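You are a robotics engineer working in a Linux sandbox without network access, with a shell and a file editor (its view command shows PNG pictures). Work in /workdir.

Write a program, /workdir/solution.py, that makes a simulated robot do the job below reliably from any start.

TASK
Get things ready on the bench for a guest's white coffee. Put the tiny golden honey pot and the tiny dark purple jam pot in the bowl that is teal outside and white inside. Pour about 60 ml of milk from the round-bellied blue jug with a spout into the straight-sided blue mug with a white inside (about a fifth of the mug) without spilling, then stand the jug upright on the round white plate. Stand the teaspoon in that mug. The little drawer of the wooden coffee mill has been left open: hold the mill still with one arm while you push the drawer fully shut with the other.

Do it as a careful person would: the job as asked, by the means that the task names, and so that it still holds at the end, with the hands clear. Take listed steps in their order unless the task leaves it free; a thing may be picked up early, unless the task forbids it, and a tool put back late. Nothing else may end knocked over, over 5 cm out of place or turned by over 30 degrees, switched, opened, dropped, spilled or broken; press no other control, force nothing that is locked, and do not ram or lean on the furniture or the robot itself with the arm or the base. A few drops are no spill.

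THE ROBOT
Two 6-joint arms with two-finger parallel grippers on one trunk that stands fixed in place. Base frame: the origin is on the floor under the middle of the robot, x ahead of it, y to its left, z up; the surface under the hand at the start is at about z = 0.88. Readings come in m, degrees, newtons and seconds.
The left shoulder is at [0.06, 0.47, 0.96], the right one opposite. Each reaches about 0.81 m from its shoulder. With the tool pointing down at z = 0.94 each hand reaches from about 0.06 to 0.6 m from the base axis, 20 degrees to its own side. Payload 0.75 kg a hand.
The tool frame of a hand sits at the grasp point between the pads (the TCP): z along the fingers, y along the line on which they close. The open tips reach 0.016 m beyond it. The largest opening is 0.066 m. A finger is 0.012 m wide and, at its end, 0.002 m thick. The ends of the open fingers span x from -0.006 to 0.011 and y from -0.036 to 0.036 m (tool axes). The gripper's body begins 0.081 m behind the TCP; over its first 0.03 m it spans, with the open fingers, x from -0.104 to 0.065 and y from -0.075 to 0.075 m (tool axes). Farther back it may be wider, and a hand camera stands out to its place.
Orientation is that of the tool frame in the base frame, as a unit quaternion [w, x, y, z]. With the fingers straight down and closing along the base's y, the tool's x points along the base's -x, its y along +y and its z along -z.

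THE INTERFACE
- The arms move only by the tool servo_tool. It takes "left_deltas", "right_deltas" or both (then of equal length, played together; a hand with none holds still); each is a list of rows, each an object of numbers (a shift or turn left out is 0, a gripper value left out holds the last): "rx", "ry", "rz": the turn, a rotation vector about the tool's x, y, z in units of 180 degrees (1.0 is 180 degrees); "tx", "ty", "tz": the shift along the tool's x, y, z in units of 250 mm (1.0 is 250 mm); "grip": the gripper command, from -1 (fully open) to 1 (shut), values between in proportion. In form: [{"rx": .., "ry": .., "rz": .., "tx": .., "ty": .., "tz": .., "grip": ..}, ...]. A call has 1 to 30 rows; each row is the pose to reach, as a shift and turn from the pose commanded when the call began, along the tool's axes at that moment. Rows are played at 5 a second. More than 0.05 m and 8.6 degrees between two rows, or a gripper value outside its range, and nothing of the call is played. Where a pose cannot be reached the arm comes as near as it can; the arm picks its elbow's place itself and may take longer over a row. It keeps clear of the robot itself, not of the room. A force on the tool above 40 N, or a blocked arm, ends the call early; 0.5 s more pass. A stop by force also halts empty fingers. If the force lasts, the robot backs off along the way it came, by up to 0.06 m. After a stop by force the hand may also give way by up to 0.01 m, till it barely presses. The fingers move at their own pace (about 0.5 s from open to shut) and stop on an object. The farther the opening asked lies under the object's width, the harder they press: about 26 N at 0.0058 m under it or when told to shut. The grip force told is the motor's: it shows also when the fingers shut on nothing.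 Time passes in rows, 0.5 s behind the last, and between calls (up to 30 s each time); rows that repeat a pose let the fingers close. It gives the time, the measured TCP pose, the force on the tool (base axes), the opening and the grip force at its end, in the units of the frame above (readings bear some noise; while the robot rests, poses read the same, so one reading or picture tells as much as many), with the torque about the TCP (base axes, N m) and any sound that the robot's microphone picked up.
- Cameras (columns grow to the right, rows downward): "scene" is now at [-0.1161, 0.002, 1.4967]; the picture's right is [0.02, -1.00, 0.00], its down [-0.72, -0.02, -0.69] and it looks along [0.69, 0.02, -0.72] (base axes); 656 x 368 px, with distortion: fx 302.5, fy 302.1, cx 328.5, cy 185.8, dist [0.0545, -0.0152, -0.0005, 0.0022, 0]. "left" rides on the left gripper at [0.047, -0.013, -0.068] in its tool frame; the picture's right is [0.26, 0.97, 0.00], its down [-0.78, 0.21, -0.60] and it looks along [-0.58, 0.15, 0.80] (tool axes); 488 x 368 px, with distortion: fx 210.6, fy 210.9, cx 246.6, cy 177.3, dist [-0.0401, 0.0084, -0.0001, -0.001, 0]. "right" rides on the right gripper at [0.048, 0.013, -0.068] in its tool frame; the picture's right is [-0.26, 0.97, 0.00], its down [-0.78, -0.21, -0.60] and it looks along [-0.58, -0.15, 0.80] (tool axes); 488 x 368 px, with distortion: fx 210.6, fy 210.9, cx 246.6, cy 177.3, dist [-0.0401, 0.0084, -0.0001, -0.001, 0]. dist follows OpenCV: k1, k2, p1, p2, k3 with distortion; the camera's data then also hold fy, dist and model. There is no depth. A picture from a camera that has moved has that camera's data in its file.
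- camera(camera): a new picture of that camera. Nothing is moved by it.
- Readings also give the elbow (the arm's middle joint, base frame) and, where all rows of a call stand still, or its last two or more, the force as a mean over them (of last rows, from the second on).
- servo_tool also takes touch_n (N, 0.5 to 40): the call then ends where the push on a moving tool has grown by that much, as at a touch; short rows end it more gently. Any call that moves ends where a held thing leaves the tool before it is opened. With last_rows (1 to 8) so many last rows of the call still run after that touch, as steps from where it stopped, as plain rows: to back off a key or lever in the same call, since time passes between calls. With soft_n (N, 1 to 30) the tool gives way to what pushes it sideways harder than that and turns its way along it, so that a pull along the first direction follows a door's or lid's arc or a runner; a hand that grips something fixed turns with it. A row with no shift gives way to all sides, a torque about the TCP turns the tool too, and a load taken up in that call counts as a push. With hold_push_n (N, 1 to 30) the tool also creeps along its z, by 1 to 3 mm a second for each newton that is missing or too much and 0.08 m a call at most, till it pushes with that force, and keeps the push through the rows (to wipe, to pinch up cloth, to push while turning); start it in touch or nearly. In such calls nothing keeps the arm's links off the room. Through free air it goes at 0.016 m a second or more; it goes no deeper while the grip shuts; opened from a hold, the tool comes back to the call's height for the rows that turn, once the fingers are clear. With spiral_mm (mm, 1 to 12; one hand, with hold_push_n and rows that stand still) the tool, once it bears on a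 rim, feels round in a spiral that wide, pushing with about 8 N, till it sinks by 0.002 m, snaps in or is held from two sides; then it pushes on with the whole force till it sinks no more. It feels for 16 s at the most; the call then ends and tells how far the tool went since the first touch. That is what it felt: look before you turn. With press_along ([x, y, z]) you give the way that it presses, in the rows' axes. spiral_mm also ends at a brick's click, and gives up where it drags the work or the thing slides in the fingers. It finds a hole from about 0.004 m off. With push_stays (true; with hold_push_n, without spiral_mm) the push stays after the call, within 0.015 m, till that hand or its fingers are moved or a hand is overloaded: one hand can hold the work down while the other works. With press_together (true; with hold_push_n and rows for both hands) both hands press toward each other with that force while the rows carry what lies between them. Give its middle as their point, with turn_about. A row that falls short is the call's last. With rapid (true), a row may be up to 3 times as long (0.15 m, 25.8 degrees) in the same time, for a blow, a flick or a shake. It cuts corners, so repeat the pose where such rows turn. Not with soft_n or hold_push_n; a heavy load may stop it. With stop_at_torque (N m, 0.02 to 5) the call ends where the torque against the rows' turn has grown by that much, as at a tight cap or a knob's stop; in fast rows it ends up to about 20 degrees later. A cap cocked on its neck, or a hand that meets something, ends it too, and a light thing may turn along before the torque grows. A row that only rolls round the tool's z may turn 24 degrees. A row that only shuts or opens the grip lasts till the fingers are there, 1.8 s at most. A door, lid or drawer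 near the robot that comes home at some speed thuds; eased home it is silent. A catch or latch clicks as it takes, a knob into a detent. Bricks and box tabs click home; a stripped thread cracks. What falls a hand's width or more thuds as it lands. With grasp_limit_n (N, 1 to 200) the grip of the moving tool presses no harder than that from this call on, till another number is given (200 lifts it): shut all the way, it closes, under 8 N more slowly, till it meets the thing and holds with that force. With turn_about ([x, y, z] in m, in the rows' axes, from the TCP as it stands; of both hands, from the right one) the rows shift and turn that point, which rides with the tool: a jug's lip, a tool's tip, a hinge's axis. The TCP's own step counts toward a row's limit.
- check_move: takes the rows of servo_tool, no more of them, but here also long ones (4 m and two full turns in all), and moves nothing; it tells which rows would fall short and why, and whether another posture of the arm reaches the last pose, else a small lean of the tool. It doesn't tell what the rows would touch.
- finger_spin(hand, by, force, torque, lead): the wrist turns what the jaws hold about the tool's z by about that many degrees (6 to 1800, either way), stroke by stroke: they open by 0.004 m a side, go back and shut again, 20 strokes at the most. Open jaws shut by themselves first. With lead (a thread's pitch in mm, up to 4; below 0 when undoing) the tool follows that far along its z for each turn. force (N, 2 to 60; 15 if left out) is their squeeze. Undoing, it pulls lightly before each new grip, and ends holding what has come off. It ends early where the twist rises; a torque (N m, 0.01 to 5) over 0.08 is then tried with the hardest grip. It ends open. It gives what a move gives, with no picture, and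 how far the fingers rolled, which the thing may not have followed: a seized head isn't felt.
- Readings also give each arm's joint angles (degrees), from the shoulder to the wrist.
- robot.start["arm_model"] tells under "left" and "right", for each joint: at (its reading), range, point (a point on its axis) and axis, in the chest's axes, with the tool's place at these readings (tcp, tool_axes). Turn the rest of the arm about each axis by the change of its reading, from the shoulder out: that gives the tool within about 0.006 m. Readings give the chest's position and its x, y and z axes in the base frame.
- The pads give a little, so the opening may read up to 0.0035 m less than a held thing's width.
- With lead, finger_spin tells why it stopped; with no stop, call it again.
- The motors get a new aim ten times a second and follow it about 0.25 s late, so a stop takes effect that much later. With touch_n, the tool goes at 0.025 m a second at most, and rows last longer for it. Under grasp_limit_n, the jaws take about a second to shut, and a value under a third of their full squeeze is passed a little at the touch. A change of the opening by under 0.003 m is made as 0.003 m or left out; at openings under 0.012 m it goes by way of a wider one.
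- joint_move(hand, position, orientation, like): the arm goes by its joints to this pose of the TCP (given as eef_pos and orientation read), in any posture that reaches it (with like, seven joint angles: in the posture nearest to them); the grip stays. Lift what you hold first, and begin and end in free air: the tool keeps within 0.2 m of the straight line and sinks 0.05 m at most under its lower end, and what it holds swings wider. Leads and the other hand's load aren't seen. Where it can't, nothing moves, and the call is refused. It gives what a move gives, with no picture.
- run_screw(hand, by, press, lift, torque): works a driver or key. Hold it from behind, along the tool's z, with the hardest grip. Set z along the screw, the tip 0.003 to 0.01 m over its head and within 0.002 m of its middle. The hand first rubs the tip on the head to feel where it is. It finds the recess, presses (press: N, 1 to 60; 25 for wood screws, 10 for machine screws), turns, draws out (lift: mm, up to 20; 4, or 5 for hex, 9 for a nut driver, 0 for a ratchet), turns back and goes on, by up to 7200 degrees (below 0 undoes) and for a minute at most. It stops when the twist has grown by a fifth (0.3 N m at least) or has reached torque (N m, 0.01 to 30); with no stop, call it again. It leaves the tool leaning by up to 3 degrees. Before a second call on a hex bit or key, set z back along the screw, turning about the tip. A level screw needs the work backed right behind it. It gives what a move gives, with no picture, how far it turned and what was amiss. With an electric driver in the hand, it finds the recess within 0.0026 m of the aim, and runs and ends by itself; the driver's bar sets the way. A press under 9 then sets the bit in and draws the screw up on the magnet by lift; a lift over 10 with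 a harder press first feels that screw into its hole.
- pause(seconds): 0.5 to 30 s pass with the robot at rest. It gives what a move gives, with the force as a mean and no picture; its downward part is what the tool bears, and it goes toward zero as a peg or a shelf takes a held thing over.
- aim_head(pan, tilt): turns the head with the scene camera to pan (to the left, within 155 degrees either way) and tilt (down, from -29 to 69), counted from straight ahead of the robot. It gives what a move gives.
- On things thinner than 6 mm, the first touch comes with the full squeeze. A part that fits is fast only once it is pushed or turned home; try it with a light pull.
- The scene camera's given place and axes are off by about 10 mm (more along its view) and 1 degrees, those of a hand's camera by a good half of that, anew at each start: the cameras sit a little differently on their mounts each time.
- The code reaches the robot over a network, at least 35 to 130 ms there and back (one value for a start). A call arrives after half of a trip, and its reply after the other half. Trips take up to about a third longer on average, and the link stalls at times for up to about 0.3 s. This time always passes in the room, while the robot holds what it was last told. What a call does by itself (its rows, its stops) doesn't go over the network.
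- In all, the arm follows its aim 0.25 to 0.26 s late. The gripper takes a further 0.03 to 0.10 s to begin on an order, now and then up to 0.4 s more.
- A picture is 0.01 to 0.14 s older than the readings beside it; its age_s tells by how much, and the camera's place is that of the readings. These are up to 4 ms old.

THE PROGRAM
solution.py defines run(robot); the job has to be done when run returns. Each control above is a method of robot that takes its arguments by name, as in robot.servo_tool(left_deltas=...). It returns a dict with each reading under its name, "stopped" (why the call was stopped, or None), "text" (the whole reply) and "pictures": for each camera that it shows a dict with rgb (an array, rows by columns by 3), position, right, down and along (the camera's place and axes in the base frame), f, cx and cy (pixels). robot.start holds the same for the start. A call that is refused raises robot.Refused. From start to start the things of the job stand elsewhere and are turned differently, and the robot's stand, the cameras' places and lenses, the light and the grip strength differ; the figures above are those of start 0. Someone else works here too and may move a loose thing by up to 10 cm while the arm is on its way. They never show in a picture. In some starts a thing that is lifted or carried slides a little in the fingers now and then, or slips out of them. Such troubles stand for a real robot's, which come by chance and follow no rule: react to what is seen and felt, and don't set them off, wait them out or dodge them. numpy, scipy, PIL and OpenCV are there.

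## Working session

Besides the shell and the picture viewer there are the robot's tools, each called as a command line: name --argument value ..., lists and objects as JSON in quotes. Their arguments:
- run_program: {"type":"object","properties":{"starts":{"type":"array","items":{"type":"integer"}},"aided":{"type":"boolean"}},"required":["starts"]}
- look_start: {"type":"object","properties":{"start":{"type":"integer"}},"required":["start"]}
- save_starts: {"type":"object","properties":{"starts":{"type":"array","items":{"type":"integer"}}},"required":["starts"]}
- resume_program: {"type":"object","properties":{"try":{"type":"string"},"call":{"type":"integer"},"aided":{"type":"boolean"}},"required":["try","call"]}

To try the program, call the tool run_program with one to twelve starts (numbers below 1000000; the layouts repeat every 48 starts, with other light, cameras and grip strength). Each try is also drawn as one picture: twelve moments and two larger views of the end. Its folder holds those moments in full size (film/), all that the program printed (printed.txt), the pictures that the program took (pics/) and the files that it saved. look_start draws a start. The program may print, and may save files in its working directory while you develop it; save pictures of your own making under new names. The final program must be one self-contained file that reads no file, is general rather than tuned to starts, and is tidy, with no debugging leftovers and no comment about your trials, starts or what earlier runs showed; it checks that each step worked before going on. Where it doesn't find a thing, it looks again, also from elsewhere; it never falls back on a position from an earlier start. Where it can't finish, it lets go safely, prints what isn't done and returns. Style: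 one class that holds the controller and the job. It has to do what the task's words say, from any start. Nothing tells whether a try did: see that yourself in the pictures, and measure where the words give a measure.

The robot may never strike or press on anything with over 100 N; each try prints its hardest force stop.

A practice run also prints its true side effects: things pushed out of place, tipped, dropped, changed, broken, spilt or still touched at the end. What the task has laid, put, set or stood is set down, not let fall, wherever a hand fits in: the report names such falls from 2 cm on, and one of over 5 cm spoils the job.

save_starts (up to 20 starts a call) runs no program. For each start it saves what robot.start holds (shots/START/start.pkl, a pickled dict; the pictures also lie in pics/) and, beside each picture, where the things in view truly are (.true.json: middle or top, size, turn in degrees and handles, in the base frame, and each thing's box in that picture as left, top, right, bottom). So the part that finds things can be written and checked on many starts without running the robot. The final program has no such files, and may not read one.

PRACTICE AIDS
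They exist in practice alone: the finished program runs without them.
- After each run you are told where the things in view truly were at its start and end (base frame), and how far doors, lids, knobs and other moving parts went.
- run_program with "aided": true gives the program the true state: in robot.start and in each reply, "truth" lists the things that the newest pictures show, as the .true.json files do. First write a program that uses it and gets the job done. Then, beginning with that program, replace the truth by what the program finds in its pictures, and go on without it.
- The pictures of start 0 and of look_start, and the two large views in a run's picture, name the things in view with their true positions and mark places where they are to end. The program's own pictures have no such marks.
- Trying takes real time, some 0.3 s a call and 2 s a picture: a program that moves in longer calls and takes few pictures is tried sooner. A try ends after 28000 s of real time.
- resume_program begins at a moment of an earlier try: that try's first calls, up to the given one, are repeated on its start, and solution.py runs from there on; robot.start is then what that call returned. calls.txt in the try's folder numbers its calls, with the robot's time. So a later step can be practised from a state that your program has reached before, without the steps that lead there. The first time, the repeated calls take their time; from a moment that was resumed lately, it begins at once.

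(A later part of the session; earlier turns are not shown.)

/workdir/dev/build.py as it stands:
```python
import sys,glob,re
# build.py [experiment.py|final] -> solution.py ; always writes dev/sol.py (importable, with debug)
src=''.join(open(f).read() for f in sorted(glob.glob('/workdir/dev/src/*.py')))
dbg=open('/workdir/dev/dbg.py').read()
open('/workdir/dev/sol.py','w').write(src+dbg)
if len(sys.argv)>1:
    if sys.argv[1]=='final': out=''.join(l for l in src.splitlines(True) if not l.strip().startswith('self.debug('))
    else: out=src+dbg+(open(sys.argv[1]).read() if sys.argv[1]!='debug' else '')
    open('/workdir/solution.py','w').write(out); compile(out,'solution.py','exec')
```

run_program --starts '[289,290,291,292,293,294,295,296,297,298,299,300]'

```text
start 289: the program ran to its end; ended at 254 s after 213 calls; force stops 0; side effects: none; picture: runs/057_start289/film.png
truly, at the start (base frame, m): small honey pot middle [0.358, 0.284, 0.9], turned -17.0 degrees; bowl top [0.404, 0.412, 0.887], turned -100.0 degrees; small jam pot middle [0.409, 0.148, 0.9], turned 147.0 degrees; milk jug middle [0.317, 0.026, 0.93], turned -170.0 degrees; blue mug middle [0.434, -0.085, 0.924], turned 179.0 degrees; plate top [0.391, -0.314, 0.885], turned -86.0 degrees; coffee mill middle [0.581, 0.107, 0.978], turned -64.0 degrees; coffee mill drawer middle [0.518, 0.075, 0.921], slid to 0.06 (shut 0.0, open 0.075); teaspoon middle [0.338, -0.11, 0.887], turned -92.0 degrees; mug top [0.453, -0.085, 0.886], turned 179.0 degrees; plate middle [0.391, -0.314, 0.891], turned -86.0 degrees; coffee mill crank middle [0.608, 0.053, 1.101], turned to 0.0 degrees (shut 0.0, open 360.0); teal breakfast bowl middle [0.404, 0.412, 0.911], turned -100.0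 degrees; lettuce leaf middle [0.579, -0.263, 0.893], turned -90.0 degrees; orange half middle [0.581, 0.288, 0.912], turned 8.0 degrees
truly, at the end (base frame, m): small honey pot middle [0.419, 0.4, 0.908], turned -2.0 degrees; bowl top [0.404, 0.412, 0.887], turned -100.0 degrees; small jam pot middle [0.389, 0.426, 0.909], turned 167.0 degrees; milk jug middle [0.38, -0.301, 0.935], turned 121.0 degrees; blue mug middle [0.434, -0.085, 0.924], turned 179.0 degrees; coffee mill middle [0.587, 0.101, 0.978], turned -74.0 degrees; coffee mill drawer middle [0.576, 0.098, 0.921], slid to 0.0 (shut 0.0, open 0.075); teaspoon middle [0.43, -0.078, 0.951], turned -10.0 degrees; mug top [0.453, -0.085, 0.886], turned 179.0 degrees; teal breakfast bowl middle [0.404, 0.412, 0.911], turned -100.0 degrees; plate middle [0.391, -0.314, 0.891], turned -86.0 degrees; orange half middle [0.579, 0.371, 0.912], turned -67.0 degrees; orange half middle [0.581, 0.288, 0.912], turned 8.0 degrees; orange half middle [0.58, 0.453, 0.912], turned 58.0 degrees; lettuce leaf middle [0.579, -0.263, 0.893], turned -90.0 degrees
truly, parts that move: coffee mill drawer slides from 0 (shut) to 75 (open) mm: 60 at the start, -0 to 60.1 on the way, 0 at the end; coffee mill crank turns from 0 (shut) to 360 (open) degrees: 0 at the start, -0.3 to 0 on the way, -0.3 at the end
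The mug holds about 57 ml of milk.
All done.

start 290: the program ran to its end; ended at 275 s after 212 calls; force stops 0; side effects: none; picture: runs/057_start290/film.png
truly, at the start (base frame, m): small honey pot middle [0.428, 0.118, 0.9], turned -155.0 degrees; bowl top [0.407, 0.38, 0.887], turned 129.0 degrees; small jam pot middle [0.512, 0.236, 0.9], turned 154.0 degrees; milk jug middle [0.38, 0.003, 0.93], turned -76.0 degrees; blue mug middle [0.461, -0.13, 0.924], turned 180.0 degrees; plate top [0.414, -0.426, 0.885], turned 94.0 degrees; coffee mill middle [0.573, 0.057, 0.978], turned -62.0 degrees; coffee mill drawer middle [0.51, 0.024, 0.921], slid to 0.06 (shut 0.0, open 0.075); teaspoon middle [0.38, -0.249, 0.887], turned 174.0 degrees; coffee mill crank middle [0.601, 0.004, 1.101], turned to 0.0 degrees (shut 0.0, open 360.0); teal breakfast bowl middle [0.407, 0.38, 0.911], turned 129.0 degrees; plate middle [0.414, -0.426, 0.891], turned 94.0 degrees
truly, at the end (base frame, m): small honey pot middle [0.409, 0.362, 0.907], turned -169.0 degrees; bowl top [0.407, 0.38, 0.887], turned 129.0 degrees; small jam pot middle [0.406, 0.402, 0.911], turned 157.0 degrees; milk jug middle [0.433, -0.439, 0.935], turned -44.0 degrees; blue mug middle [0.461, -0.13, 0.924], turned -180.0 degrees; plate top [0.414, -0.426, 0.885], turned 94.0 degrees; coffee mill middle [0.573, 0.066, 0.978], turned -57.0 degrees; coffee mill drawer middle [0.564, 0.06, 0.921], slid to 0.0 (shut 0.0, open 0.075); teaspoon middle [0.476, -0.155, 0.952], turned 72.0 degrees; mug top [0.48, -0.13, 0.886], turned -180.0 degrees; teal breakfast bowl middle [0.407, 0.38, 0.911], turned 129.0 degrees; plate middle [0.414, -0.426, 0.891], turned 94.0 degrees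; orange half middle [0.629, 0.321, 0.912], turned -67.0 degrees; orange half middle [0.63, 0.403, 0.912], turned 58.0 degrees
truly, parts that move: coffee mill drawer slides from 0 (shut) to 75 (open) mm: 60 at the start, -0 to 60 on the way, 0 at the end; coffee mill crank turns from 0 (shut) to 360 (open) degrees: 0 at the start, 0 to 0.3 on the way, 0.3 at the end
At 15 s: the honey is not where it was.
The mug holds about 57 ml of milk.
All done.

start 291: the program ran to its end; ended at 292 s after 235 calls; force stops 0; side effects: none; picture: runs/057_start291/film.png
truly, at the start (base frame, m): small honey pot middle [0.375, 0.299, 0.9], turned 166.0 degrees; bowl top [0.362, 0.439, 0.887], turned 68.0 degrees; small jam pot middle [0.318, 0.138, 0.9], turned -79.0 degrees; milk jug middle [0.328, -0.02, 0.93], turned 0.0 degrees; blue mug middle [0.381, -0.139, 0.924], turned -171.0 degrees; plate top [0.36, -0.31, 0.885], turned 0.0 degrees; coffee mill middle [0.505, 0.061, 0.978], turned -25.0 degrees; coffee mill drawer middle [0.475, -0.003, 0.921], slid to 0.06 (shut 0.0, open 0.075); teaspoon middle [0.27, -0.15, 0.887], turned -90.0 degrees; mug top [0.399, -0.136, 0.886], turned -171.0 degrees; plate middle [0.36, -0.31, 0.891], turned 0.0 degrees; coffee mill crank middle [0.56, 0.036, 1.101], turned to 0.0 degrees (shut 0.0, open 360.0); lettuce leaf middle [0.529, -0.313, 0.893], turned -90.0 degrees; orange half middle [0.531, 0.238, 0.912], turned 8.0 degrees; teal breakfast bowl middle [0.362, 0.439, 0.911], turned 68.0 degrees; orange half middle [0.529, 0.321, 0.912], turned -67.0 degrees
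truly, at the end (base frame, m): small honey pot middle [0.377, 0.426, 0.908], turned 179.0 degrees; bowl top [0.362, 0.439, 0.887], turned 68.0 degrees; small jam pot middle [0.348, 0.454, 0.909], turned -59.0 degrees; milk jug middle [0.378, -0.305, 0.935], turned 16.0 degrees; blue mug middle [0.381, -0.139, 0.924], turned -171.0 degrees; plate top [0.36, -0.31, 0.885], turned 0.0 degrees; coffee mill middle [0.507, 0.063, 0.978], turned -22.0 degrees; coffee mill drawer middle [0.503, 0.053, 0.921], slid to 0.0 (shut 0.0, open 0.075); teaspoon middle [0.388, -0.16, 0.952], turned 51.0 degrees; mug top [0.399, -0.136, 0.886], turned -171.0 degrees; teal breakfast bowl middle [0.362, 0.439, 0.911], turned 68.0 degrees; plate middle [0.36, -0.31, 0.891], turned 0.0 degrees; orange half middle [0.529, 0.321, 0.912], turned -67.0 degrees; orange half middle [0.53, 0.403, 0.912], turned 58.0 degrees; lettuce leaf middle [0.529, -0.313, 0.893], turned -90.0 degrees; orange half middle [0.531, 0.238, 0.912], turned 8.0 degrees
truly, parts that move: coffee mill drawer slides from 0 (shut) to 75 (open) mm: 60 at the start, -0 to 60 on the way, 0 at the end; coffee mill crank turns from 0 (shut) to 360 (open) degrees: 0 at the start, -0.1 to 0 on the way, -0.1 at the end
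The mug holds about 56 ml of milk.
All done.

start 292: the program ran to its end; ended at 266 s after 218 calls; force stops 0; side effects: none; picture: runs/057_start292/film.png
truly, at the start (base frame, m): small honey pot middle [0.443, 0.238, 0.9], turned 45.0 degrees; bowl top [0.43, 0.42, 0.887], turned -5.0 degrees; small jam pot middle [0.454, 0.168, 0.9], turned 79.0 degrees; milk jug middle [0.369, 0.004, 0.93], turned -144.0 degrees; blue mug middle [0.451, -0.161, 0.924], turned 2.0 degrees; plate top [0.41, -0.36, 0.885], turned 0.0 degrees; coffee mill middle [0.581, 0.005, 0.978], turned -63.0 degrees; coffee mill drawer middle [0.518, -0.027, 0.921], slid to 0.06 (shut 0.0, open 0.075); teaspoon middle [0.32, -0.2, 0.887], turned -90.0 degrees; mug top [0.432, -0.162, 0.886], turned 2.0 degrees; coffee mill crank middle [0.609, -0.049, 1.101], turned to 0.0 degrees (shut 0.0, open 360.0); plate middle [0.41, -0.36, 0.891], turned 0.0 degrees; orange half middle [0.581, 0.188, 0.912], turned 8.0 degrees; lettuce leaf middle [0.577, -0.178, 0.894], turned -92.0 degrees; orange half middle [0.579, 0.271, 0.912], turned -67.0 degrees; lettuce leaf middle [0.578, -0.27, 0.894], turned -89.0 degrees
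truly, at the end (base frame, m): small honey pot middle [0.416, 0.434, 0.908], turned 54.0 degrees; bowl top [0.43, 0.42, 0.887], turned -5.0 degrees; small jam pot middle [0.446, 0.406, 0.91], turned 89.0 degrees; milk jug middle [0.399, -0.347, 0.935], turned 121.0 degrees; blue mug middle [0.451, -0.161, 0.924], turned 2.0 degrees; plate top [0.41, -0.36, 0.885], turned 0.0 degrees; coffee mill middle [0.591, 0.011, 0.978], turned -59.0 degrees; coffee mill drawer middle [0.582, 0.005, 0.921], slid to 0.0 (shut 0.0, open 0.075); teaspoon middle [0.408, -0.17, 0.95], turned 22.0 degrees; mug top [0.432, -0.162, 0.886], turned 2.0 degrees; plate middle [0.41, -0.36, 0.891], turned 0.0 degrees; teal breakfast bowl middle [0.43, 0.42, 0.911], turned -5.0 degrees; orange half middle [0.58, 0.353, 0.912], turned 58.0 degrees; lettuce leaf middle [0.579, -0.363, 0.893], turned -90.0 degrees; orange half middle [0.579, 0.271, 0.912], turned -67.0 degrees; lettuce leaf middle [0.578, -0.27, 0.894], turned -89.0 degrees
truly, parts that move: coffee mill drawer slides from 0 (shut) to 75 (open) mm: 60 at the start, -0 to 60 on the way, 0 at the end; coffee mill crank turns from 0 (shut) to 360 (open) degrees: 0 at the start, 0 to 0 on the way, 0 at the end
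At 14 s: the honey is not where it was.
The mug holds about 56 ml of milk.
All done.

start 293: the program ran to its end; ended at 305 s after 269 calls; force stops 0; side effects: none; picture: runs/057_start293/film.png
truly, at the start (base frame, m): small honey pot middle [0.439, 0.269, 0.9], turned 179.0 degrees; bowl top [0.455, 0.435, 0.887], turned 96.0 degrees; small jam pot middle [0.512, 0.223, 0.9], turned 54.0 degrees; milk jug middle [0.428, -0.02, 0.93], turned 0.0 degrees; blue mug middle [0.461, -0.13, 0.924], turned 180.0 degrees; plate top [0.46, -0.31, 0.885], turned 0.0 degrees; coffee mill middle [0.55, 0.06, 0.978], turned -90.0 degrees; coffee mill drawer middle [0.479, 0.06, 0.921], slid to 0.06 (shut 0.0, open 0.075); teaspoon middle [0.37, -0.15, 0.887], turned -90.0 degrees; coffee mill crank middle [0.55, 0.0, 1.101], turned to 0.0 degrees (shut 0.0, open 360.0); plate middle [0.46, -0.31, 0.891], turned 0.0 degrees
truly, at the end (base frame, m): small honey pot middle [0.441, 0.45, 0.909], turned -132.0 degrees; bowl top [0.455, 0.434, 0.887], turned 97.0 degrees; small jam pot middle [0.472, 0.423, 0.909], turned 38.0 degrees; milk jug middle [0.478, -0.32, 0.935], turned -43.0 degrees; blue mug middle [0.461, -0.13, 0.924], turned 180.0 degrees; plate top [0.46, -0.31, 0.885], turned 0.0 degrees; coffee mill middle [0.554, 0.061, 0.978], turned -88.0 degrees; coffee mill drawer middle [0.543, 0.06, 0.921], slid to 0.0 (shut 0.0, open 0.075); teaspoon middle [0.456, -0.127, 0.951], turned -5.0 degrees; mug top [0.48, -0.13, 0.886], turned 180.0 degrees; teal breakfast bowl middle [0.455, 0.434, 0.911], turned 97.0 degrees; plate middle [0.46, -0.31, 0.891], turned 0.0 degrees; orange half middle [0.629, 0.321, 0.912], turned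 -67.0 degrees; orange half middle [0.63, 0.403, 0.912], turned 58.0 degrees
truly, parts that move: coffee mill drawer slides from 0 (shut) to 75 (open) mm: 60 at the start, -0 to 60 on the way, 0 at the end; coffee mill crank turns from 0 (shut) to 360 (open) degrees: 0 at the start, -0.1 to 0 on the way, -0.1 at the end
The mug holds about 59 ml of milk.
All done.

start 294: the program ran to its end; ended at 314 s after 253 calls; force stops 0; side effects: none; picture: runs/057_start294/film.png
truly, at the start (base frame, m): small honey pot middle [0.386, 0.167, 0.9], turned -42.0 degrees; bowl top [0.382, 0.412, 0.887], turned 175.0 degrees; small jam pot middle [0.519, 0.236, 0.9], turned -101.0 degrees; milk jug middle [0.382, 0.012, 0.93], turned 131.0 degrees; blue mug middle [0.461, -0.13, 0.924], turned 180.0 degrees; plate top [0.46, -0.31, 0.885], turned 0.0 degrees; coffee mill middle [0.55, 0.06, 0.978], turned -90.0 degrees; coffee mill drawer middle [0.479, 0.06, 0.921], slid to 0.06 (shut 0.0, open 0.075); teaspoon middle [0.37, -0.15, 0.887], turned -90.0 degrees; mug top [0.48, -0.13, 0.886], turned 180.0 degrees; coffee mill crank middle [0.55, 0.0, 1.101], turned to 0.0 degrees (shut 0.0, open 360.0); plate middle [0.46, -0.31, 0.891], turned 0.0 degrees; teal breakfast bowl middle [0.382, 0.412, 0.911], turned 175.0 degrees; orange half middle [0.631, 0.238, 0.912], turned 8.0 degrees; orange half middle [0.629, 0.321, 0.912], turned -67.0 degrees; lettuce leaf middle [0.629, -0.313, 0.893], turned -90.0 degrees
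truly, at the end (base frame, m): small honey pot middle [0.383, 0.392, 0.908], turned -14.0 degrees; bowl top [0.382, 0.412, 0.887], turned 175.0 degrees; small jam pot middle [0.384, 0.432, 0.909], turned -70.0 degrees; milk jug middle [0.469, -0.325, 0.935], turned -60.0 degrees; blue mug middle [0.461, -0.13, 0.924], turned 180.0 degrees; plate top [0.46, -0.31, 0.885], turned 0.0 degrees; coffee mill middle [0.552, 0.059, 0.978], turned -88.0 degrees; coffee mill drawer middle [0.541, 0.058, 0.921], slid to 0.0 (shut 0.0, open 0.075); teaspoon middle [0.456, -0.12, 0.951], turned -8.0 degrees; mug top [0.48, -0.13, 0.886], turned 180.0 degrees; teal breakfast bowl middle [0.382, 0.412, 0.911], turned 175.0 degrees; plate middle [0.46, -0.31, 0.891], turned 0.0 degrees; orange half middle [0.629, 0.321, 0.912], turned -67.0 degrees
truly, parts that move: coffee mill drawer slides from 0 (shut) to 75 (open) mm: 60 at the start, -0 to 60 on the way, 0 at the end; coffee mill crank turns from 0 (shut) to 360 (open) degrees: 0 at the start, 0 to 0 on the way, -0 at the end
The mug holds about 57 ml of milk.
All done.

start 295: the program ran to its end; ended at 120 s after 119 calls; force stops 0; side effects: none; picture: runs/057_start295/film.png
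truly, at the start (base frame, m): small honey pot middle [0.579, 0.21, 0.9], turned -73.0 degrees; bowl top [0.474, 0.439, 0.887], turned -25.0 degrees; small jam pot middle [0.475, 0.136, 0.9], turned 97.0 degrees; milk jug middle [0.423, 0.035, 0.93], turned 23.0 degrees; blue mug middle [0.511, -0.13, 0.924], turned 180.0 degrees; plate top [0.51, -0.31, 0.885], turned 0.0 degrees; coffee mill middle [0.6, 0.06, 0.978], turned -90.0 degrees; coffee mill drawer middle [0.529, 0.06, 0.921], slid to 0.06 (shut 0.0, open 0.075); teaspoon middle [0.42, -0.15, 0.887], turned -90.0 degrees; mug top [0.53, -0.13, 0.886], turned 180.0 degrees; coffee mill crank middle [0.6, 0.0, 1.101], turned to 0.0 degrees (shut 0.0, open 360.0); plate middle [0.51, -0.31, 0.891], turned 0.0 degrees
truly, at the end (base frame, m): small honey pot middle [0.494, 0.439, 0.908], turned -43.0 degrees; bowl top [0.474, 0.439, 0.887], turned -25.0 degrees; small jam pot middle [0.454, 0.439, 0.908], turned -23.0 degrees; milk jug middle [0.423, 0.035, 0.93], turned 23.0 degrees; blue mug middle [0.511, -0.13, 0.924], turned 180.0 degrees; plate top [0.51, -0.31, 0.885], turned 0.0 degrees; coffee mill middle [0.6, 0.06, 0.978], turned -90.0 degrees; coffee mill drawer middle [0.529, 0.06, 0.921], slid to 0.06 (shut 0.0, open 0.075); teaspoon middle [0.505, -0.137, 0.953], turned 21.0 degrees; mug top [0.53, -0.13, 0.886], turned 180.0 degrees; teal breakfast bowl middle [0.474, 0.439, 0.911], turned -25.0 degrees; plate middle [0.51, -0.31, 0.891], turned 0.0 degrees
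truly, parts that move: coffee mill drawer slides from 0 (shut) to 75 (open) mm: 60 at the start, 60 to 60 on the way, 60 at the end; coffee mill crank turns from 0 (shut) to 360 (open) degrees: 0 at the start, 0 to 0 on the way, 0 at the end
At 71 s: the handles of the jug and the drawer are hooked into each other.
At 71 s: the handles of the jug and the drawer are hooked into each other.
At 115 s: the handles of the jug and the drawer are hooked into each other.
Not done: pour the milk; stand the jug on the plate; shut the mill's drawer.

start 296: the program ran to its end; ended at 323 s after 257 calls; force stops 0; side effects: none; picture: runs/057_start296/film.png
truly, at the start (base frame, m): small honey pot middle [0.361, 0.178, 0.9], turned 163.0 degrees; bowl top [0.322, 0.455, 0.887], turned 136.0 degrees; small jam pot middle [0.299, 0.209, 0.9], turned 91.0 degrees; milk jug middle [0.322, 0.005, 0.93], turned 133.0 degrees; blue mug middle [0.363, -0.134, 0.924], turned 14.0 degrees; plate top [0.326, -0.435, 0.885], turned -26.0 degrees; coffee mill middle [0.539, 0.052, 0.978], turned -124.0 degrees; coffee mill drawer middle [0.48, 0.091, 0.921], slid to 0.06 (shut 0.0, open 0.075); teaspoon middle [0.27, -0.15, 0.887], turned -90.0 degrees; mug top [0.345, -0.139, 0.886], turned 14.0 degrees; plate middle [0.326, -0.435, 0.891], turned -26.0 degrees; coffee mill crank middle [0.506, 0.002, 1.101], turned to 0.0 degrees (shut 0.0, open 360.0); lettuce leaf middle [0.529, -0.313, 0.893], turned -90.0 degrees; orange half middle [0.531, 0.238, 0.912], turned 8.0 degrees; orange half middle [0.529, 0.321, 0.912], turned -67.0 degrees; lettuce leaf middle [0.528, -0.22, 0.894], turned -89.0 degrees
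truly, at the end (base frame, m): small honey pot middle [0.302, 0.456, 0.908], turned -133.0 degrees; bowl top [0.322, 0.455, 0.887], turned 136.0 degrees; small jam pot middle [0.342, 0.457, 0.908], turned 119.0 degrees; milk jug middle [0.317, -0.423, 0.935], turned 121.0 degrees; blue mug middle [0.363, -0.134, 0.924], turned 15.0 degrees; plate top [0.326, -0.435, 0.885], turned -26.0 degrees; coffee mill middle [0.539, 0.048, 0.978], turned -128.0 degrees; coffee mill drawer middle [0.53, 0.054, 0.921], slid to 0.0 (shut 0.0, open 0.075); teaspoon middle [0.359, -0.162, 0.951], turned 135.0 degrees; teal breakfast bowl middle [0.322, 0.455, 0.911], turned 136.0 degrees; plate middle [0.326, -0.435, 0.891], turned -26.0 degrees; orange half middle [0.529, 0.321, 0.912], turned -67.0 degrees; orange half middle [0.53, 0.403, 0.912], turned 58.0 degrees; lettuce leaf middle [0.529, -0.313, 0.893], turned -90.0 degrees; orange half middle [0.531, 0.238, 0.912], turned 8.0 degrees; lettuce leaf middle [0.528, -0.22, 0.894], turned -89.0 degrees
truly, parts that move: coffee mill drawer slides from 0 (shut) to 75 (open) mm: 60 at the start, -0 to 60.2 on the way, 0 at the end; coffee mill crank turns from 0 (shut) to 360 (open) degrees: 0 at the start, 0 to 0.3 on the way, 0.3 at the end
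The mug holds about 57 ml of milk.
At 246 s: the right arm has no free way.
All done.

start 297: the program ran to its end; ended at 304 s after 264 calls; force stops 0; side effects: none; picture: runs/057_start297/film.png
truly, at the start (base frame, m): small honey pot middle [0.297, 0.028, 0.9], turned -36.0 degrees; bowl top [0.415, 0.302, 0.887], turned 42.0 degrees; small jam pot middle [0.381, 0.112, 0.9], turned -101.0 degrees; milk jug middle [0.331, -0.07, 0.93], turned 9.0 degrees; blue mug middle [0.426, -0.175, 0.924], turned 5.0 degrees; plate top [0.41, -0.36, 0.885], turned 0.0 degrees; coffee mill middle [0.5, 0.01, 0.978], turned -90.0 degrees; coffee mill drawer middle [0.429, 0.01, 0.921], slid to 0.06 (shut 0.0, open 0.075); teaspoon middle [0.32, -0.2, 0.887], turned -90.0 degrees; coffee mill crank middle [0.5, -0.05, 1.101], turned to 0.0 degrees (shut 0.0, open 360.0); teal breakfast bowl middle [0.415, 0.302, 0.911], turned 42.0 degrees; egg middle [0.579, 0.502, 0.91], turned 161.0 degrees; plate middle [0.41, -0.36, 0.891], turned 0.0 degrees; egg middle [0.594, 0.544, 0.91], turned 95.0 degrees; orange half middle [0.58, 0.353, 0.912], turned 58.0 degrees; egg middle [0.595, 0.585, 0.91], turned 57.0 degrees
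truly, at the end (base frame, m): small honey pot middle [0.429, 0.316, 0.907], turned -18.0 degrees; bowl top [0.415, 0.302, 0.887], turned 43.0 degrees; small jam pot middle [0.401, 0.287, 0.909], turned -144.0 degrees; milk jug middle [0.426, -0.364, 0.935], turned -29.0 degrees; blue mug middle [0.426, -0.175, 0.924], turned 6.0 degrees; plate top [0.41, -0.36, 0.885], turned 0.0 degrees; coffee mill middle [0.501, 0.011, 0.978], turned -89.0 degrees; coffee mill drawer middle [0.49, 0.01, 0.921], slid to 0.0 (shut 0.0, open 0.075); teaspoon middle [0.382, -0.187, 0.952], turned 16.0 degrees; mug top [0.407, -0.177, 0.886], turned 6.0 degrees; teal breakfast bowl middle [0.415, 0.302, 0.911], turned 43.0 degrees; plate middle [0.41, -0.36, 0.891], turned 0.0 degrees; coffee mill crank middle [0.503, -0.05, 1.101], turned to 0.3 degrees (shut 0.0, open 360.0); orange half middle [0.58, 0.353, 0.912], turned 58.0 degrees; lettuce leaf middle [0.579, -0.363, 0.893], turned -90.0 degrees; orange half middle [0.579, 0.271, 0.912], turned -67.0 degrees
truly, parts that move: coffee mill drawer slides from 0 (shut) to 75 (open) mm: 60 at the start, -0 to 60.1 on the way, 0 at the end; coffee mill crank turns from 0 (shut) to 360 (open) degrees: 0 at the start, 0 to 0.3 on the way, 0.3 at the end
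At 14 s: the honey is not where it was.
The mug holds about 61 ml of milk.
All done.

start 298: the program ran to its end; ended at 423 s after 346 calls; force stops 5, the hardest at 40 N; side effects: mill was pushed out of place; picture: runs/057_start298/film.png
truly, at the start (base frame, m): small honey pot middle [0.369, 0.308, 0.9], turned -39.0 degrees; bowl top [0.461, 0.47, 0.887], turned -47.0 degrees; small jam pot middle [0.488, 0.256, 0.9], turned 77.0 degrees; milk jug middle [0.381, 0.058, 0.93], turned -65.0 degrees; blue mug middle [0.461, -0.08, 0.924], turned 180.0 degrees; plate top [0.46, -0.26, 0.885], turned 0.0 degrees; coffee mill middle [0.55, 0.116, 0.978], turned -20.0 degrees; coffee mill drawer middle [0.525, 0.05, 0.921], slid to 0.06 (shut 0.0, open 0.075); teaspoon middle [0.37, -0.1, 0.887], turned -90.0 degrees; coffee mill crank middle [0.606, 0.095, 1.101], turned to 0.0 degrees (shut 0.0, open 360.0); plate middle [0.46, -0.26, 0.891], turned 0.0 degrees; teal breakfast bowl middle [0.461, 0.47, 0.911], turned -47.0 degrees; orange half middle [0.631, 0.288, 0.912], turned 8.0 degrees
truly, at the end (base frame, m): small honey pot middle [0.475, 0.456, 0.908], turned -21.0 degrees; bowl top [0.461, 0.47, 0.887], turned -47.0 degrees; small jam pot middle [0.447, 0.485, 0.908], turned 152.0 degrees; milk jug middle [0.451, -0.247, 0.935], turned 122.0 degrees; blue mug middle [0.461, -0.08, 0.924], turned -180.0 degrees; plate top [0.46, -0.26, 0.885], turned 0.0 degrees; coffee mill middle [0.662, 0.121, 0.978], turned -60.0 degrees; coffee mill drawer middle [0.652, 0.115, 0.921], slid to 0.0006 (shut 0.0, open 0.075); teaspoon middle [0.458, -0.068, 0.952], turned -29.0 degrees; mug top [0.48, -0.08, 0.886], turned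 -180.0 degrees; teal breakfast bowl middle [0.461, 0.47, 0.911], turned -47.0 degrees; plate middle [0.46, -0.26, 0.891], turned 0.0 degrees
truly, parts that move: coffee mill drawer slides from 0 (shut) to 75 (open) mm: 60 at the start, -0 to 60.3 on the way, 0.6 at the end; coffee mill crank turns from 0 (shut) to 360 (open) degrees: 0 at the start, 0 to 0.9 on the way, 0.2 at the end
The mug holds about 56 ml of milk.
At 241 s: the mill is not where it was.
At 296 s: the right arm does not reach.
Not done: shut the mill's drawer.

start 299: the program ran to its end; ended at 204 s after 189 calls; force stops 0; side effects: spilled 5 ml or g; milk jug was dropped, not set down; something was spilt; picture: runs/057_start299/film.png
truly, at the start (base frame, m): small honey pot middle [0.302, 0.176, 0.9], turned -22.0 degrees; bowl top [0.373, 0.396, 0.887], turned -68.0 degrees; small jam pot middle [0.379, 0.191, 0.9], turned 86.0 degrees; milk jug middle [0.29, 0.078, 0.93], turned 90.0 degrees; blue mug middle [0.391, -0.134, 0.924], turned -165.0 degrees; plate top [0.36, -0.31, 0.885], turned 0.0 degrees; coffee mill middle [0.524, 0.068, 0.978], turned -74.0 degrees; coffee mill drawer middle [0.456, 0.049, 0.921], slid to 0.06 (shut 0.0, open 0.075); teaspoon middle [0.27, -0.15, 0.887], turned -90.0 degrees; mug top [0.409, -0.129, 0.886], turned -165.0 degrees; coffee mill crank middle [0.54, 0.01, 1.101], turned to 0.0 degrees (shut 0.0, open 360.0); plate middle [0.36, -0.31, 0.891], turned 0.0 degrees; lettuce leaf middle [0.527, -0.128, 0.894], turned -92.0 degrees; orange half middle [0.531, 0.238, 0.912], turned 8.0 degrees; lettuce leaf middle [0.528, -0.22, 0.894], turned -89.0 degrees; teal breakfast bowl middle [0.373, 0.396, 0.911],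 turned -68.0 degrees
truly, at the end (base frame, m): small honey pot middle [0.36, 0.411, 0.908], turned 53.0 degrees; bowl top [0.373, 0.396, 0.887], turned -68.0 degrees; small jam pot middle [0.389, 0.381, 0.91], turned 131.0 degrees; milk jug middle [0.267, 0.338, 0.93], turned 123.0 degrees; blue mug middle [0.391, -0.134, 0.924], turned -164.0 degrees; plate top [0.36, -0.31, 0.885], turned 0.0 degrees; coffee mill middle [0.526, 0.069, 0.978], turned -71.0 degrees; coffee mill drawer middle [0.516, 0.066, 0.921], slid to 0.0 (shut 0.0, open 0.075); teaspoon middle [0.399, -0.155, 0.953], turned 63.0 degrees; mug top [0.409, -0.129, 0.886], turned -164.0 degrees; teal breakfast bowl middle [0.373, 0.396, 0.911], turned -68.0 degrees; plate middle [0.36, -0.31, 0.891], turned 0.0 degrees; orange half middle [0.529, 0.321, 0.912], turned -67.0 degrees; orange half middle [0.53, 0.403, 0.912], turned 58.0 degrees; lettuce leaf middle [0.529, -0.313, 0.893], turned -90.0 degrees; orange half middle [0.531, 0.238, 0.912], turned 8.0 degrees
truly, parts that move: coffee mill drawer slides from 0 (shut) to 75 (open) mm: 60 at the start, -0 to 60.1 on the way, 0 at the end; coffee mill crank turns from 0 (shut) to 360 (open) degrees: 0 at the start, 0 to 0 on the way, -0 at the end
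At 70 s: the left arm was stopped in row 3 (left hand): the held thing left the tool.
At 74 s: no hand has room to move the jug.
At 74 s: no hand has room to move the jug.
At 111 s: the left arm was stopped in row 6 (left hand): the held thing left the tool.
Not done: pour the milk; stand the jug on the plate.

start 300: the program ran to its end; ended at 298 s after 240 calls; force stops 0; side effects: none; picture: runs/057_start300/film.png
truly, at the start (base frame, m): small honey pot middle [0.371, 0.175, 0.9], turned 120.0 degrees; bowl top [0.423, 0.431, 0.887], turned -54.0 degrees; small jam pot middle [0.538, 0.228, 0.9], turned -101.0 degrees; milk jug middle [0.428, 0.03, 0.93], turned 0.0 degrees; blue mug middle [0.481, -0.079, 0.924], turned 13.0 degrees; plate top [0.432, -0.324, 0.885], turned -15.0 degrees; coffee mill middle [0.55, 0.11, 0.978], turned -90.0 degrees; coffee mill drawer middle [0.479, 0.11, 0.921], slid to 0.06 (shut 0.0, open 0.075); teaspoon middle [0.37, -0.1, 0.887], turned -90.0 degrees; coffee mill crank middle [0.55, 0.05, 1.101], turned to 0.0 degrees (shut 0.0, open 360.0); plate middle [0.432, -0.324, 0.891], turned -15.0 degrees; teal breakfast bowl middle [0.423, 0.431, 0.911], turned -54.0 degrees
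truly, at the end (base frame, m): small honey pot middle [0.437, 0.418, 0.908], turned 128.0 degrees; bowl top [0.423, 0.431, 0.887], turned -54.0 degrees; small jam pot middle [0.407, 0.446, 0.91], turned 159.0 degrees; milk jug middle [0.446, -0.337, 0.935], turned -47.0 degrees; blue mug middle [0.481, -0.079, 0.924], turned 13.0 degrees; plate top [0.432, -0.324, 0.885], turned -15.0 degrees; coffee mill middle [0.548, 0.11, 0.978], turned -94.0 degrees; coffee mill drawer middle [0.537, 0.111, 0.921], slid to 0.0 (shut 0.0, open 0.075); teaspoon middle [0.456, -0.107, 0.952], turned 73.0 degrees; mug top [0.463, -0.083, 0.886], turned 13.0 degrees; teal breakfast bowl middle [0.423, 0.431, 0.911], turned -54.0 degrees; plate middle [0.432, -0.324, 0.891], turned -15.0 degrees; coffee mill crank middle [0.543, 0.05, 1.101], turned to -0.1 degrees (shut 0.0, open 360.0); orange half middle [0.629, 0.371, 0.912], turned -67.0 degrees
truly, parts that move: coffee mill drawer slides from 0 (shut) to 75 (open) mm: 60 at the start, -0 to 60 on the way, 0 at the end; coffee mill crank turns from 0 (shut) to 360 (open) degrees: 0 at the start, -0.1 to 0 on the way, -0.1 at the end
At 13 s: the honey is not where it was.
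The mug holds about 59 ml of milk.
All done.
```

```bash
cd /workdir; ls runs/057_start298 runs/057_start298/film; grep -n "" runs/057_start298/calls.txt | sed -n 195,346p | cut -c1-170
```

```text
runs/057_start298:
calls.txt
film
film.png
pics
printed.txt
solution.py

runs/057_start298/film:
00_0s.png
01_19s.png
02_50s.png
03_69s.png
04_96s.png
05_124s.png
06_172s.png
07_199s.png
08_241s.png
09_289s.png
10_380s.png
11_423s.png
195:195 246.0 s camera
196:196 251.1 s servo_tool
197:197 251.2 s camera
198:198 252.3 s servo_tool
199:199 253.1 s servo_tool
200:200 253.9 s servo_tool
201:201 254.7 s servo_tool
202:202 254.8 s camera
203:203 255.8 s servo_tool
204:204 256.6 s servo_tool
205:205 257.5 s servo_tool
206:206 258.3 s servo_tool
207:207 258.4 s camera
208:208 259.4 s servo_tool
209:209 259.5 s camera
210:210 266.0 s servo_tool
211:211 267.1 s servo_tool
212:212 267.9 s joint_move
213:213 269.1 s servo_tool
214:214 269.9 s joint_move
215:215 270.6 s servo_tool
216:216 270.7 s camera
217:217 272.0 s servo_tool
218:218 272.8 s joint_move
219:219 273.6 s servo_tool
220:220 274.5 s servo_tool
221:221 275.3 s joint_move
222:222 276.2 s servo_tool
223:223 277.2 s servo_tool
224:224 278.0 s joint_move
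225:225 278.8 s servo_tool
226:226 278.9 s camera
227:227 279.1 s camera
228:228 281.3 s servo_tool
229:229 281.4 s camera
230:230 283.6 s servo_tool
231:231 283.7 s camera
232:232 286.4 s servo_tool
233:233 286.4 s camera
234:234 288.7 s servo_tool
235:235 288.8 s camera
236:236 291.0 s servo_tool
237:237 291.1 s camera
238:238 293.1 s servo_tool
239:239 293.2 s camera
240:240 294.5 s servo_tool
241:241 294.5 s camera
242:242 295.6 s servo_tool
243:243 295.7 s camera
244:244 296.7 s servo_tool
245:245 298.5 s servo_tool
246:246 299.9 s servo_tool
247:247 301.9 s servo_tool
248:248 304.7 s servo_tool
249:249 306.2 s servo_tool
250:250 309.7 s servo_tool
251:251 311.5 s servo_tool
252:252 311.6 s camera
253:253 311.7 s camera
254:254 311.9 s camera
255:255 316.2 s servo_tool
256:256 316.9 s servo_tool
257:257 317.0 s camera
258:258 318.3 s servo_tool
259:259 319.1 s servo_tool
260:260 319.9 s servo_tool
261:261 320.7 s servo_tool
262:262 320.8 s camera
263:263 322.0 s servo_tool
264:264 322.8 s servo_tool
265:265 322.9 s camera
266:266 324.0 s servo_tool
267:267 324.0 s camera
268:268 330.3 s servo_tool
269:269 331.1 s servo_tool
270:270 331.2 s camera
271:271 332.2 s servo_tool
272:272 333.0 s servo_tool
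273:273 333.1 s camera
274:274 333.3 s camera
275:275 334.1 s servo_tool
276:276 334.2 s camera
277:277 336.0 s servo_tool
278:278 336.1 s camera
279:279 337.9 s servo_tool
280:280 338.0 s camera
281:281 339.2 s servo_tool
282:282 339.3 s camera
283:283 340.6 s servo_tool
284:284 340.6 s camera
285:285 341.7 s servo_tool
286:286 341.8 s camera
287:287 342.8 s servo_tool
288:288 342.9 s camera
289:289 344.1 s servo_tool
290:290 344.2 s camera
291:291 345.2 s servo_tool
292:292 347.2 s servo_tool
293:293 348.6 s servo_tool
294:294 350.6 s servo_tool
295:295 353.4 s servo_tool
296:296 354.4 s servo_tool
297:297 358.4 s servo_tool
298:298 359.8 s servo_tool
299:299 359.8 s camera
300:300 359.9 s camera
301:301 360.1 s camera
302:302 364.5 s servo_tool
303:303 364.6 s camera
304:304 365.9 s servo_tool
305:305 365.9 s camera
306:306 367.0 s servo_tool
307:307 367.1 s camera
308:308 368.2 s servo_tool
309:309 368.2 s camera
310:310 372.4 s servo_tool
311:311 373.3 s servo_tool
312:312 374.1 s servo_tool
313:313 374.1 s camera
314:314 375.4 s servo_tool
315:315 375.5 s camera
316:316 376.4 s servo_tool
317:317 376.5 s camera
318:318 377.6 s servo_tool
319:319 379.5 s servo_tool
320:320 381.8 s servo_tool
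321:321 383.8 s servo_tool
322:322 386.7 s servo_tool
323:323 388.2 s servo_tool
324:324 391.9 s servo_tool
325:325 393.5 s servo_tool
326:326 393.6 s camera
327:327 393.7 s camera
328:328 393.8 s camera
329:329 398.2 s servo_tool
330:330 398.3 s camera
331:331 399.6 s servo_tool
332:332 399.7 s camera
333:333 400.8 s servo_tool
334:334 400.9 s camera
335:335 401.9 s servo_tool
336:336 402.0 s camera
337:337 407.0 s servo_tool
338:338 407.1 s camera
339:339 408.1 s servo_tool
340:340 410.1 s servo_tool
341:341 411.7 s servo_tool
342:342 413.6 s servo_tool
343:343 417.1 s servo_tool
344:344 418.7 s servo_tool
345:345 421.5 s servo_tool
346:346 422.5 s servo_tool
```

View /workdir/runs/057_start298/film.png

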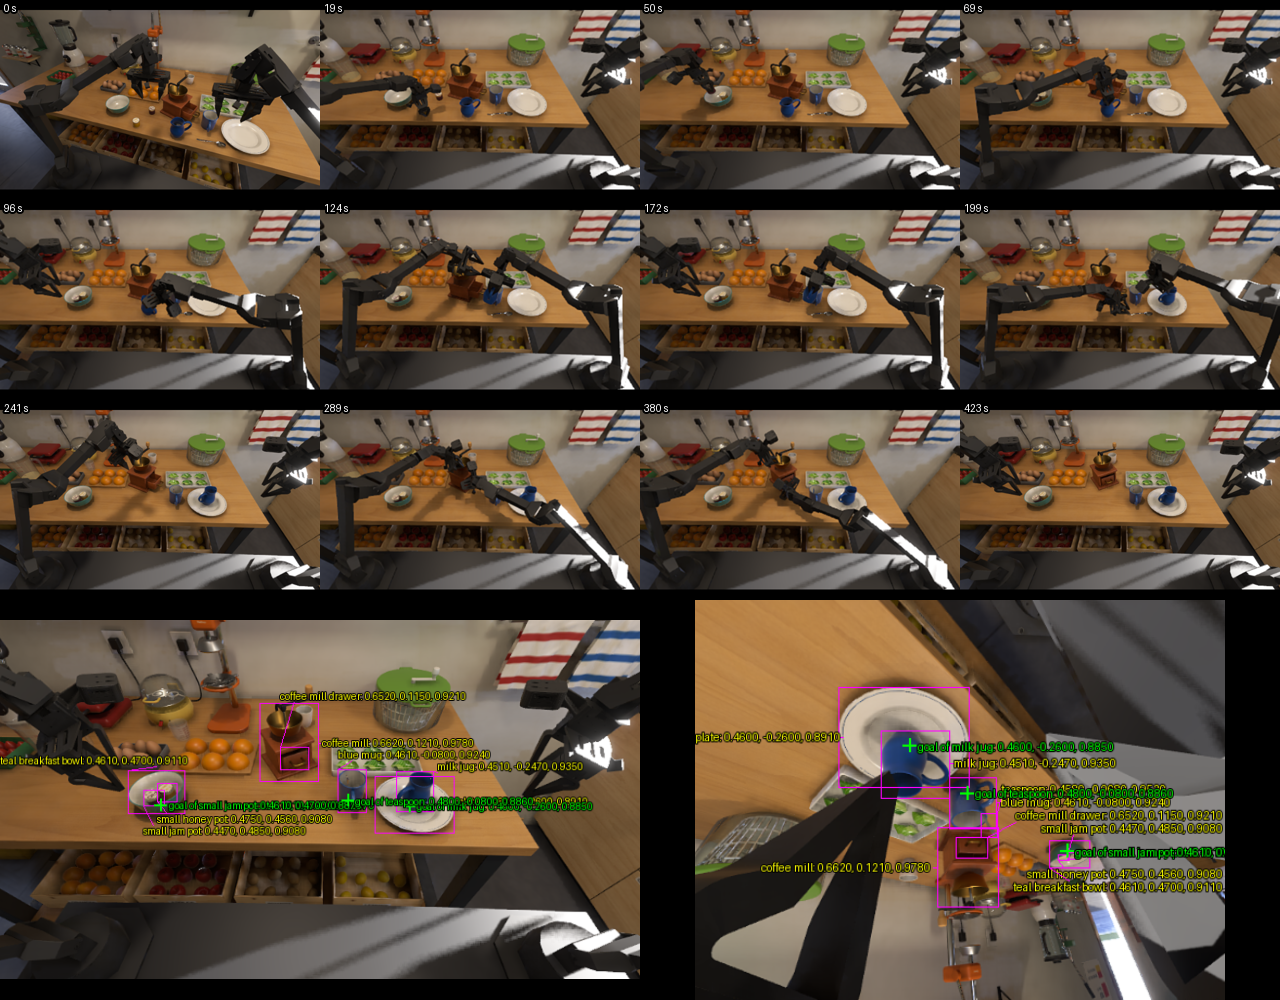

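View /workdir/runs/057_start299/film.png

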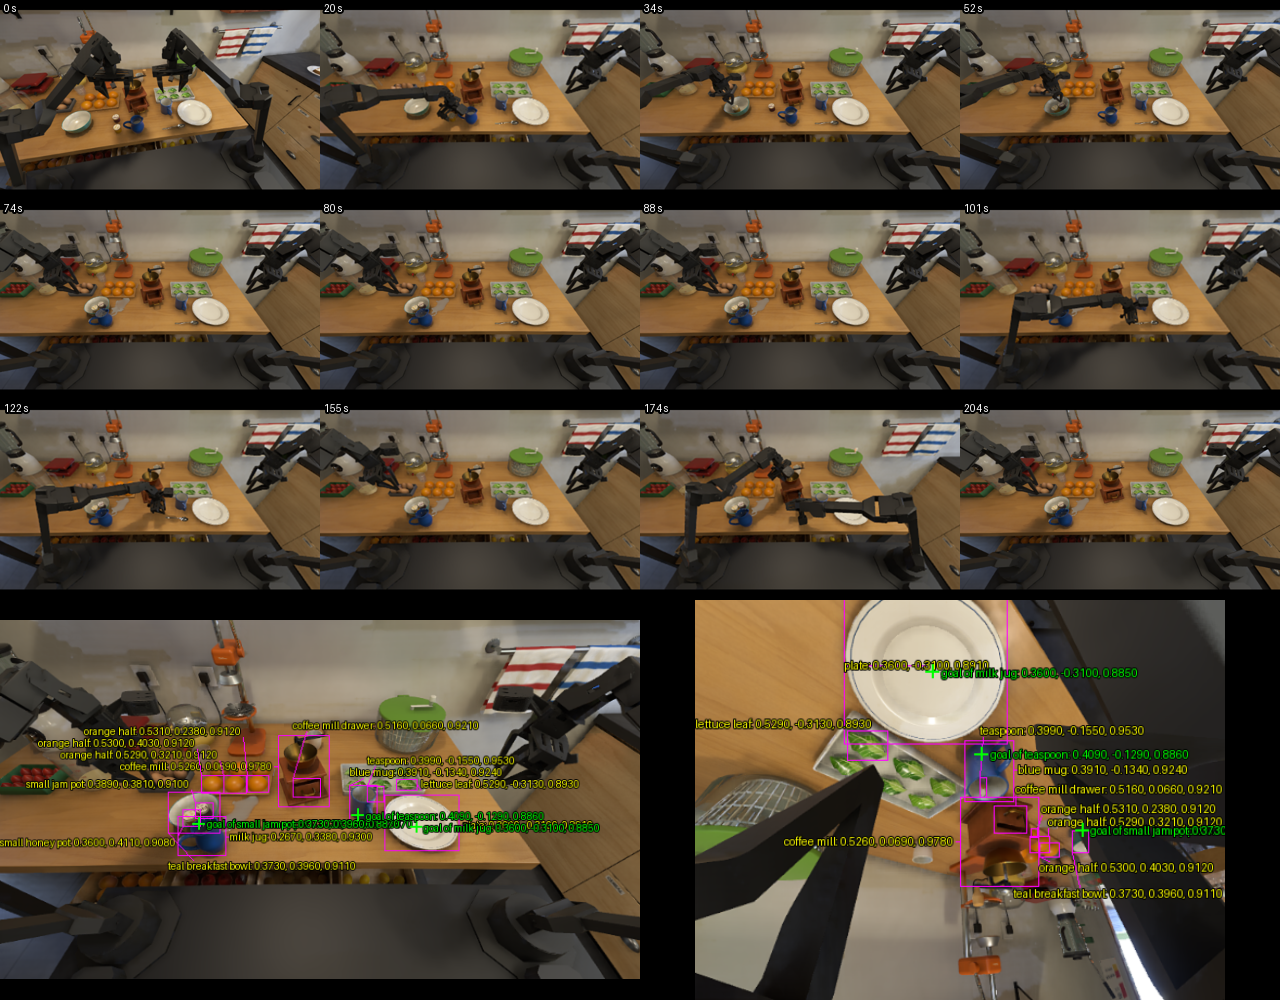

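```bash
cd /workdir/dev; python3 build.py debug
```

```text
(no output)
```

run_program --starts '[298,299]'

```text
start 298: the program ran to its end; ended at 286 s after 229 calls; force stops 0; side effects: none; picture: runs/058_start298/film.png
truly, at the start (base frame, m): small honey pot middle [0.369, 0.308, 0.9], turned -39.0 degrees; bowl top [0.461, 0.47, 0.887], turned -47.0 degrees; small jam pot middle [0.488, 0.256, 0.9], turned 77.0 degrees; milk jug middle [0.381, 0.058, 0.93], turned -65.0 degrees; blue mug middle [0.461, -0.08, 0.924], turned 180.0 degrees; plate top [0.46, -0.26, 0.885], turned 0.0 degrees; coffee mill middle [0.55, 0.116, 0.978], turned -20.0 degrees; coffee mill drawer middle [0.525, 0.05, 0.921], slid to 0.06 (shut 0.0, open 0.075); teaspoon middle [0.37, -0.1, 0.887], turned -90.0 degrees; coffee mill crank middle [0.606, 0.095, 1.101], turned to 0.0 degrees (shut 0.0, open 360.0); plate middle [0.46, -0.26, 0.891], turned 0.0 degrees; teal breakfast bowl middle [0.461, 0.47, 0.911], turned -47.0 degrees; orange half middle [0.631, 0.288, 0.912], turned 8.0 degrees
truly, at the end (base frame, m): small honey pot middle [0.442, 0.469, 0.908], turned 22.0 degrees; bowl top [0.463, 0.47, 0.887], turned -47.0 degrees; small jam pot middle [0.484, 0.472, 0.91], turned 108.0 degrees; milk jug middle [0.449, -0.248, 0.935], turned 136.0 degrees; blue mug middle [0.461, -0.08, 0.924], turned -180.0 degrees; plate top [0.46, -0.26, 0.885], turned 0.0 degrees; coffee mill middle [0.55, 0.121, 0.978], turned -19.0 degrees; coffee mill drawer middle [0.547, 0.111, 0.921], slid to 0.0 (shut 0.0, open 0.075); teaspoon middle [0.455, -0.072, 0.953], turned -29.0 degrees; mug top [0.48, -0.08, 0.886], turned -180.0 degrees;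 plate middle [0.46, -0.26, 0.891], turned 0.0 degrees; teal breakfast bowl middle [0.463, 0.47, 0.911], turned -47.0 degrees; coffee mill crank middle [0.608, 0.102, 1.101], turned to -0.1 degrees (shut 0.0, open 360.0)
truly, parts that move: coffee mill drawer slides from 0 (shut) to 75 (open) mm: 60 at the start, -0 to 60 on the way, 0 at the end; coffee mill crank turns from 0 (shut) to 360 (open) degrees: 0 at the start, -0.1 to 0 on the way, -0.1 at the end
The mug holds about 57 ml of milk.
All done.

start 299: the program ran to its end; ended at 283 s after 241 calls; force stops 1, the hardest at 40 N; side effects: none; picture: runs/058_start299/film.png
truly, at the start (base frame, m): small honey pot middle [0.302, 0.176, 0.9], turned -22.0 degrees; bowl top [0.373, 0.396, 0.887], turned -68.0 degrees; small jam pot middle [0.379, 0.191, 0.9], turned 86.0 degrees; milk jug middle [0.29, 0.078, 0.93], turned 90.0 degrees; blue mug middle [0.391, -0.134, 0.924], turned -165.0 degrees; plate top [0.36, -0.31, 0.885], turned 0.0 degrees; coffee mill middle [0.524, 0.068, 0.978], turned -74.0 degrees; coffee mill drawer middle [0.456, 0.049, 0.921], slid to 0.06 (shut 0.0, open 0.075); teaspoon middle [0.27, -0.15, 0.887], turned -90.0 degrees; mug top [0.409, -0.129, 0.886], turned -165.0 degrees; coffee mill crank middle [0.54, 0.01, 1.101], turned to 0.0 degrees (shut 0.0, open 360.0); plate middle [0.36, -0.31, 0.891], turned 0.0 degrees; lettuce leaf middle [0.527, -0.128, 0.894], turned -92.0 degrees; orange half middle [0.531, 0.238, 0.912], turned 8.0 degrees; lettuce leaf middle [0.528, -0.22, 0.894], turned -89.0 degrees; teal breakfast bowl middle [0.373, 0.396, 0.911], turned -68.0 degrees
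truly, at the end (base frame, m): small honey pot middle [0.353, 0.399, 0.908], turned 42.0 degrees; bowl top [0.373, 0.396, 0.887], turned -68.0 degrees; small jam pot middle [0.394, 0.396, 0.91], turned 78.0 degrees; milk jug middle [0.348, -0.298, 0.935], turned 135.0 degrees; blue mug middle [0.391, -0.134, 0.924], turned -165.0 degrees; plate top [0.36, -0.31, 0.885], turned 0.0 degrees; coffee mill middle [0.528, 0.073, 0.978], turned -69.0 degrees; coffee mill drawer middle [0.518, 0.069, 0.921], slid to 0.0 (shut 0.0, open 0.075); teaspoon middle [0.384, -0.131, 0.952], turned -8.0 degrees; mug top [0.409, -0.129, 0.886], turned -165.0 degrees; teal breakfast bowl middle [0.373, 0.396, 0.911], turned -68.0 degrees; plate middle [0.36, -0.31, 0.891], turned 0.0 degrees; orange half middle [0.529, 0.321, 0.912], turned -67.0 degrees; orange half middle [0.53, 0.403, 0.912], turned 58.0 degrees; lettuce leaf middle [0.529, -0.313, 0.893], turned -90.0 degrees; orange half middle [0.531, 0.238, 0.912], turned 8.0 degrees
truly, parts that move: coffee mill drawer slides from 0 (shut) to 75 (open) mm: 60 at the start, -0 to 60 on the way, 0 at the end; coffee mill crank turns from 0 (shut) to 360 (open) degrees: 0 at the start, 0 to 0 on the way, 0 at the end
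At 14 s: the honey is not where it was.
At 69 s: the left arm was stopped in row 3 (left hand): the force on the tool passed its limit at 40 N (the readings are from after the stop).
The mug holds about 63 ml of milk.
All done.
```

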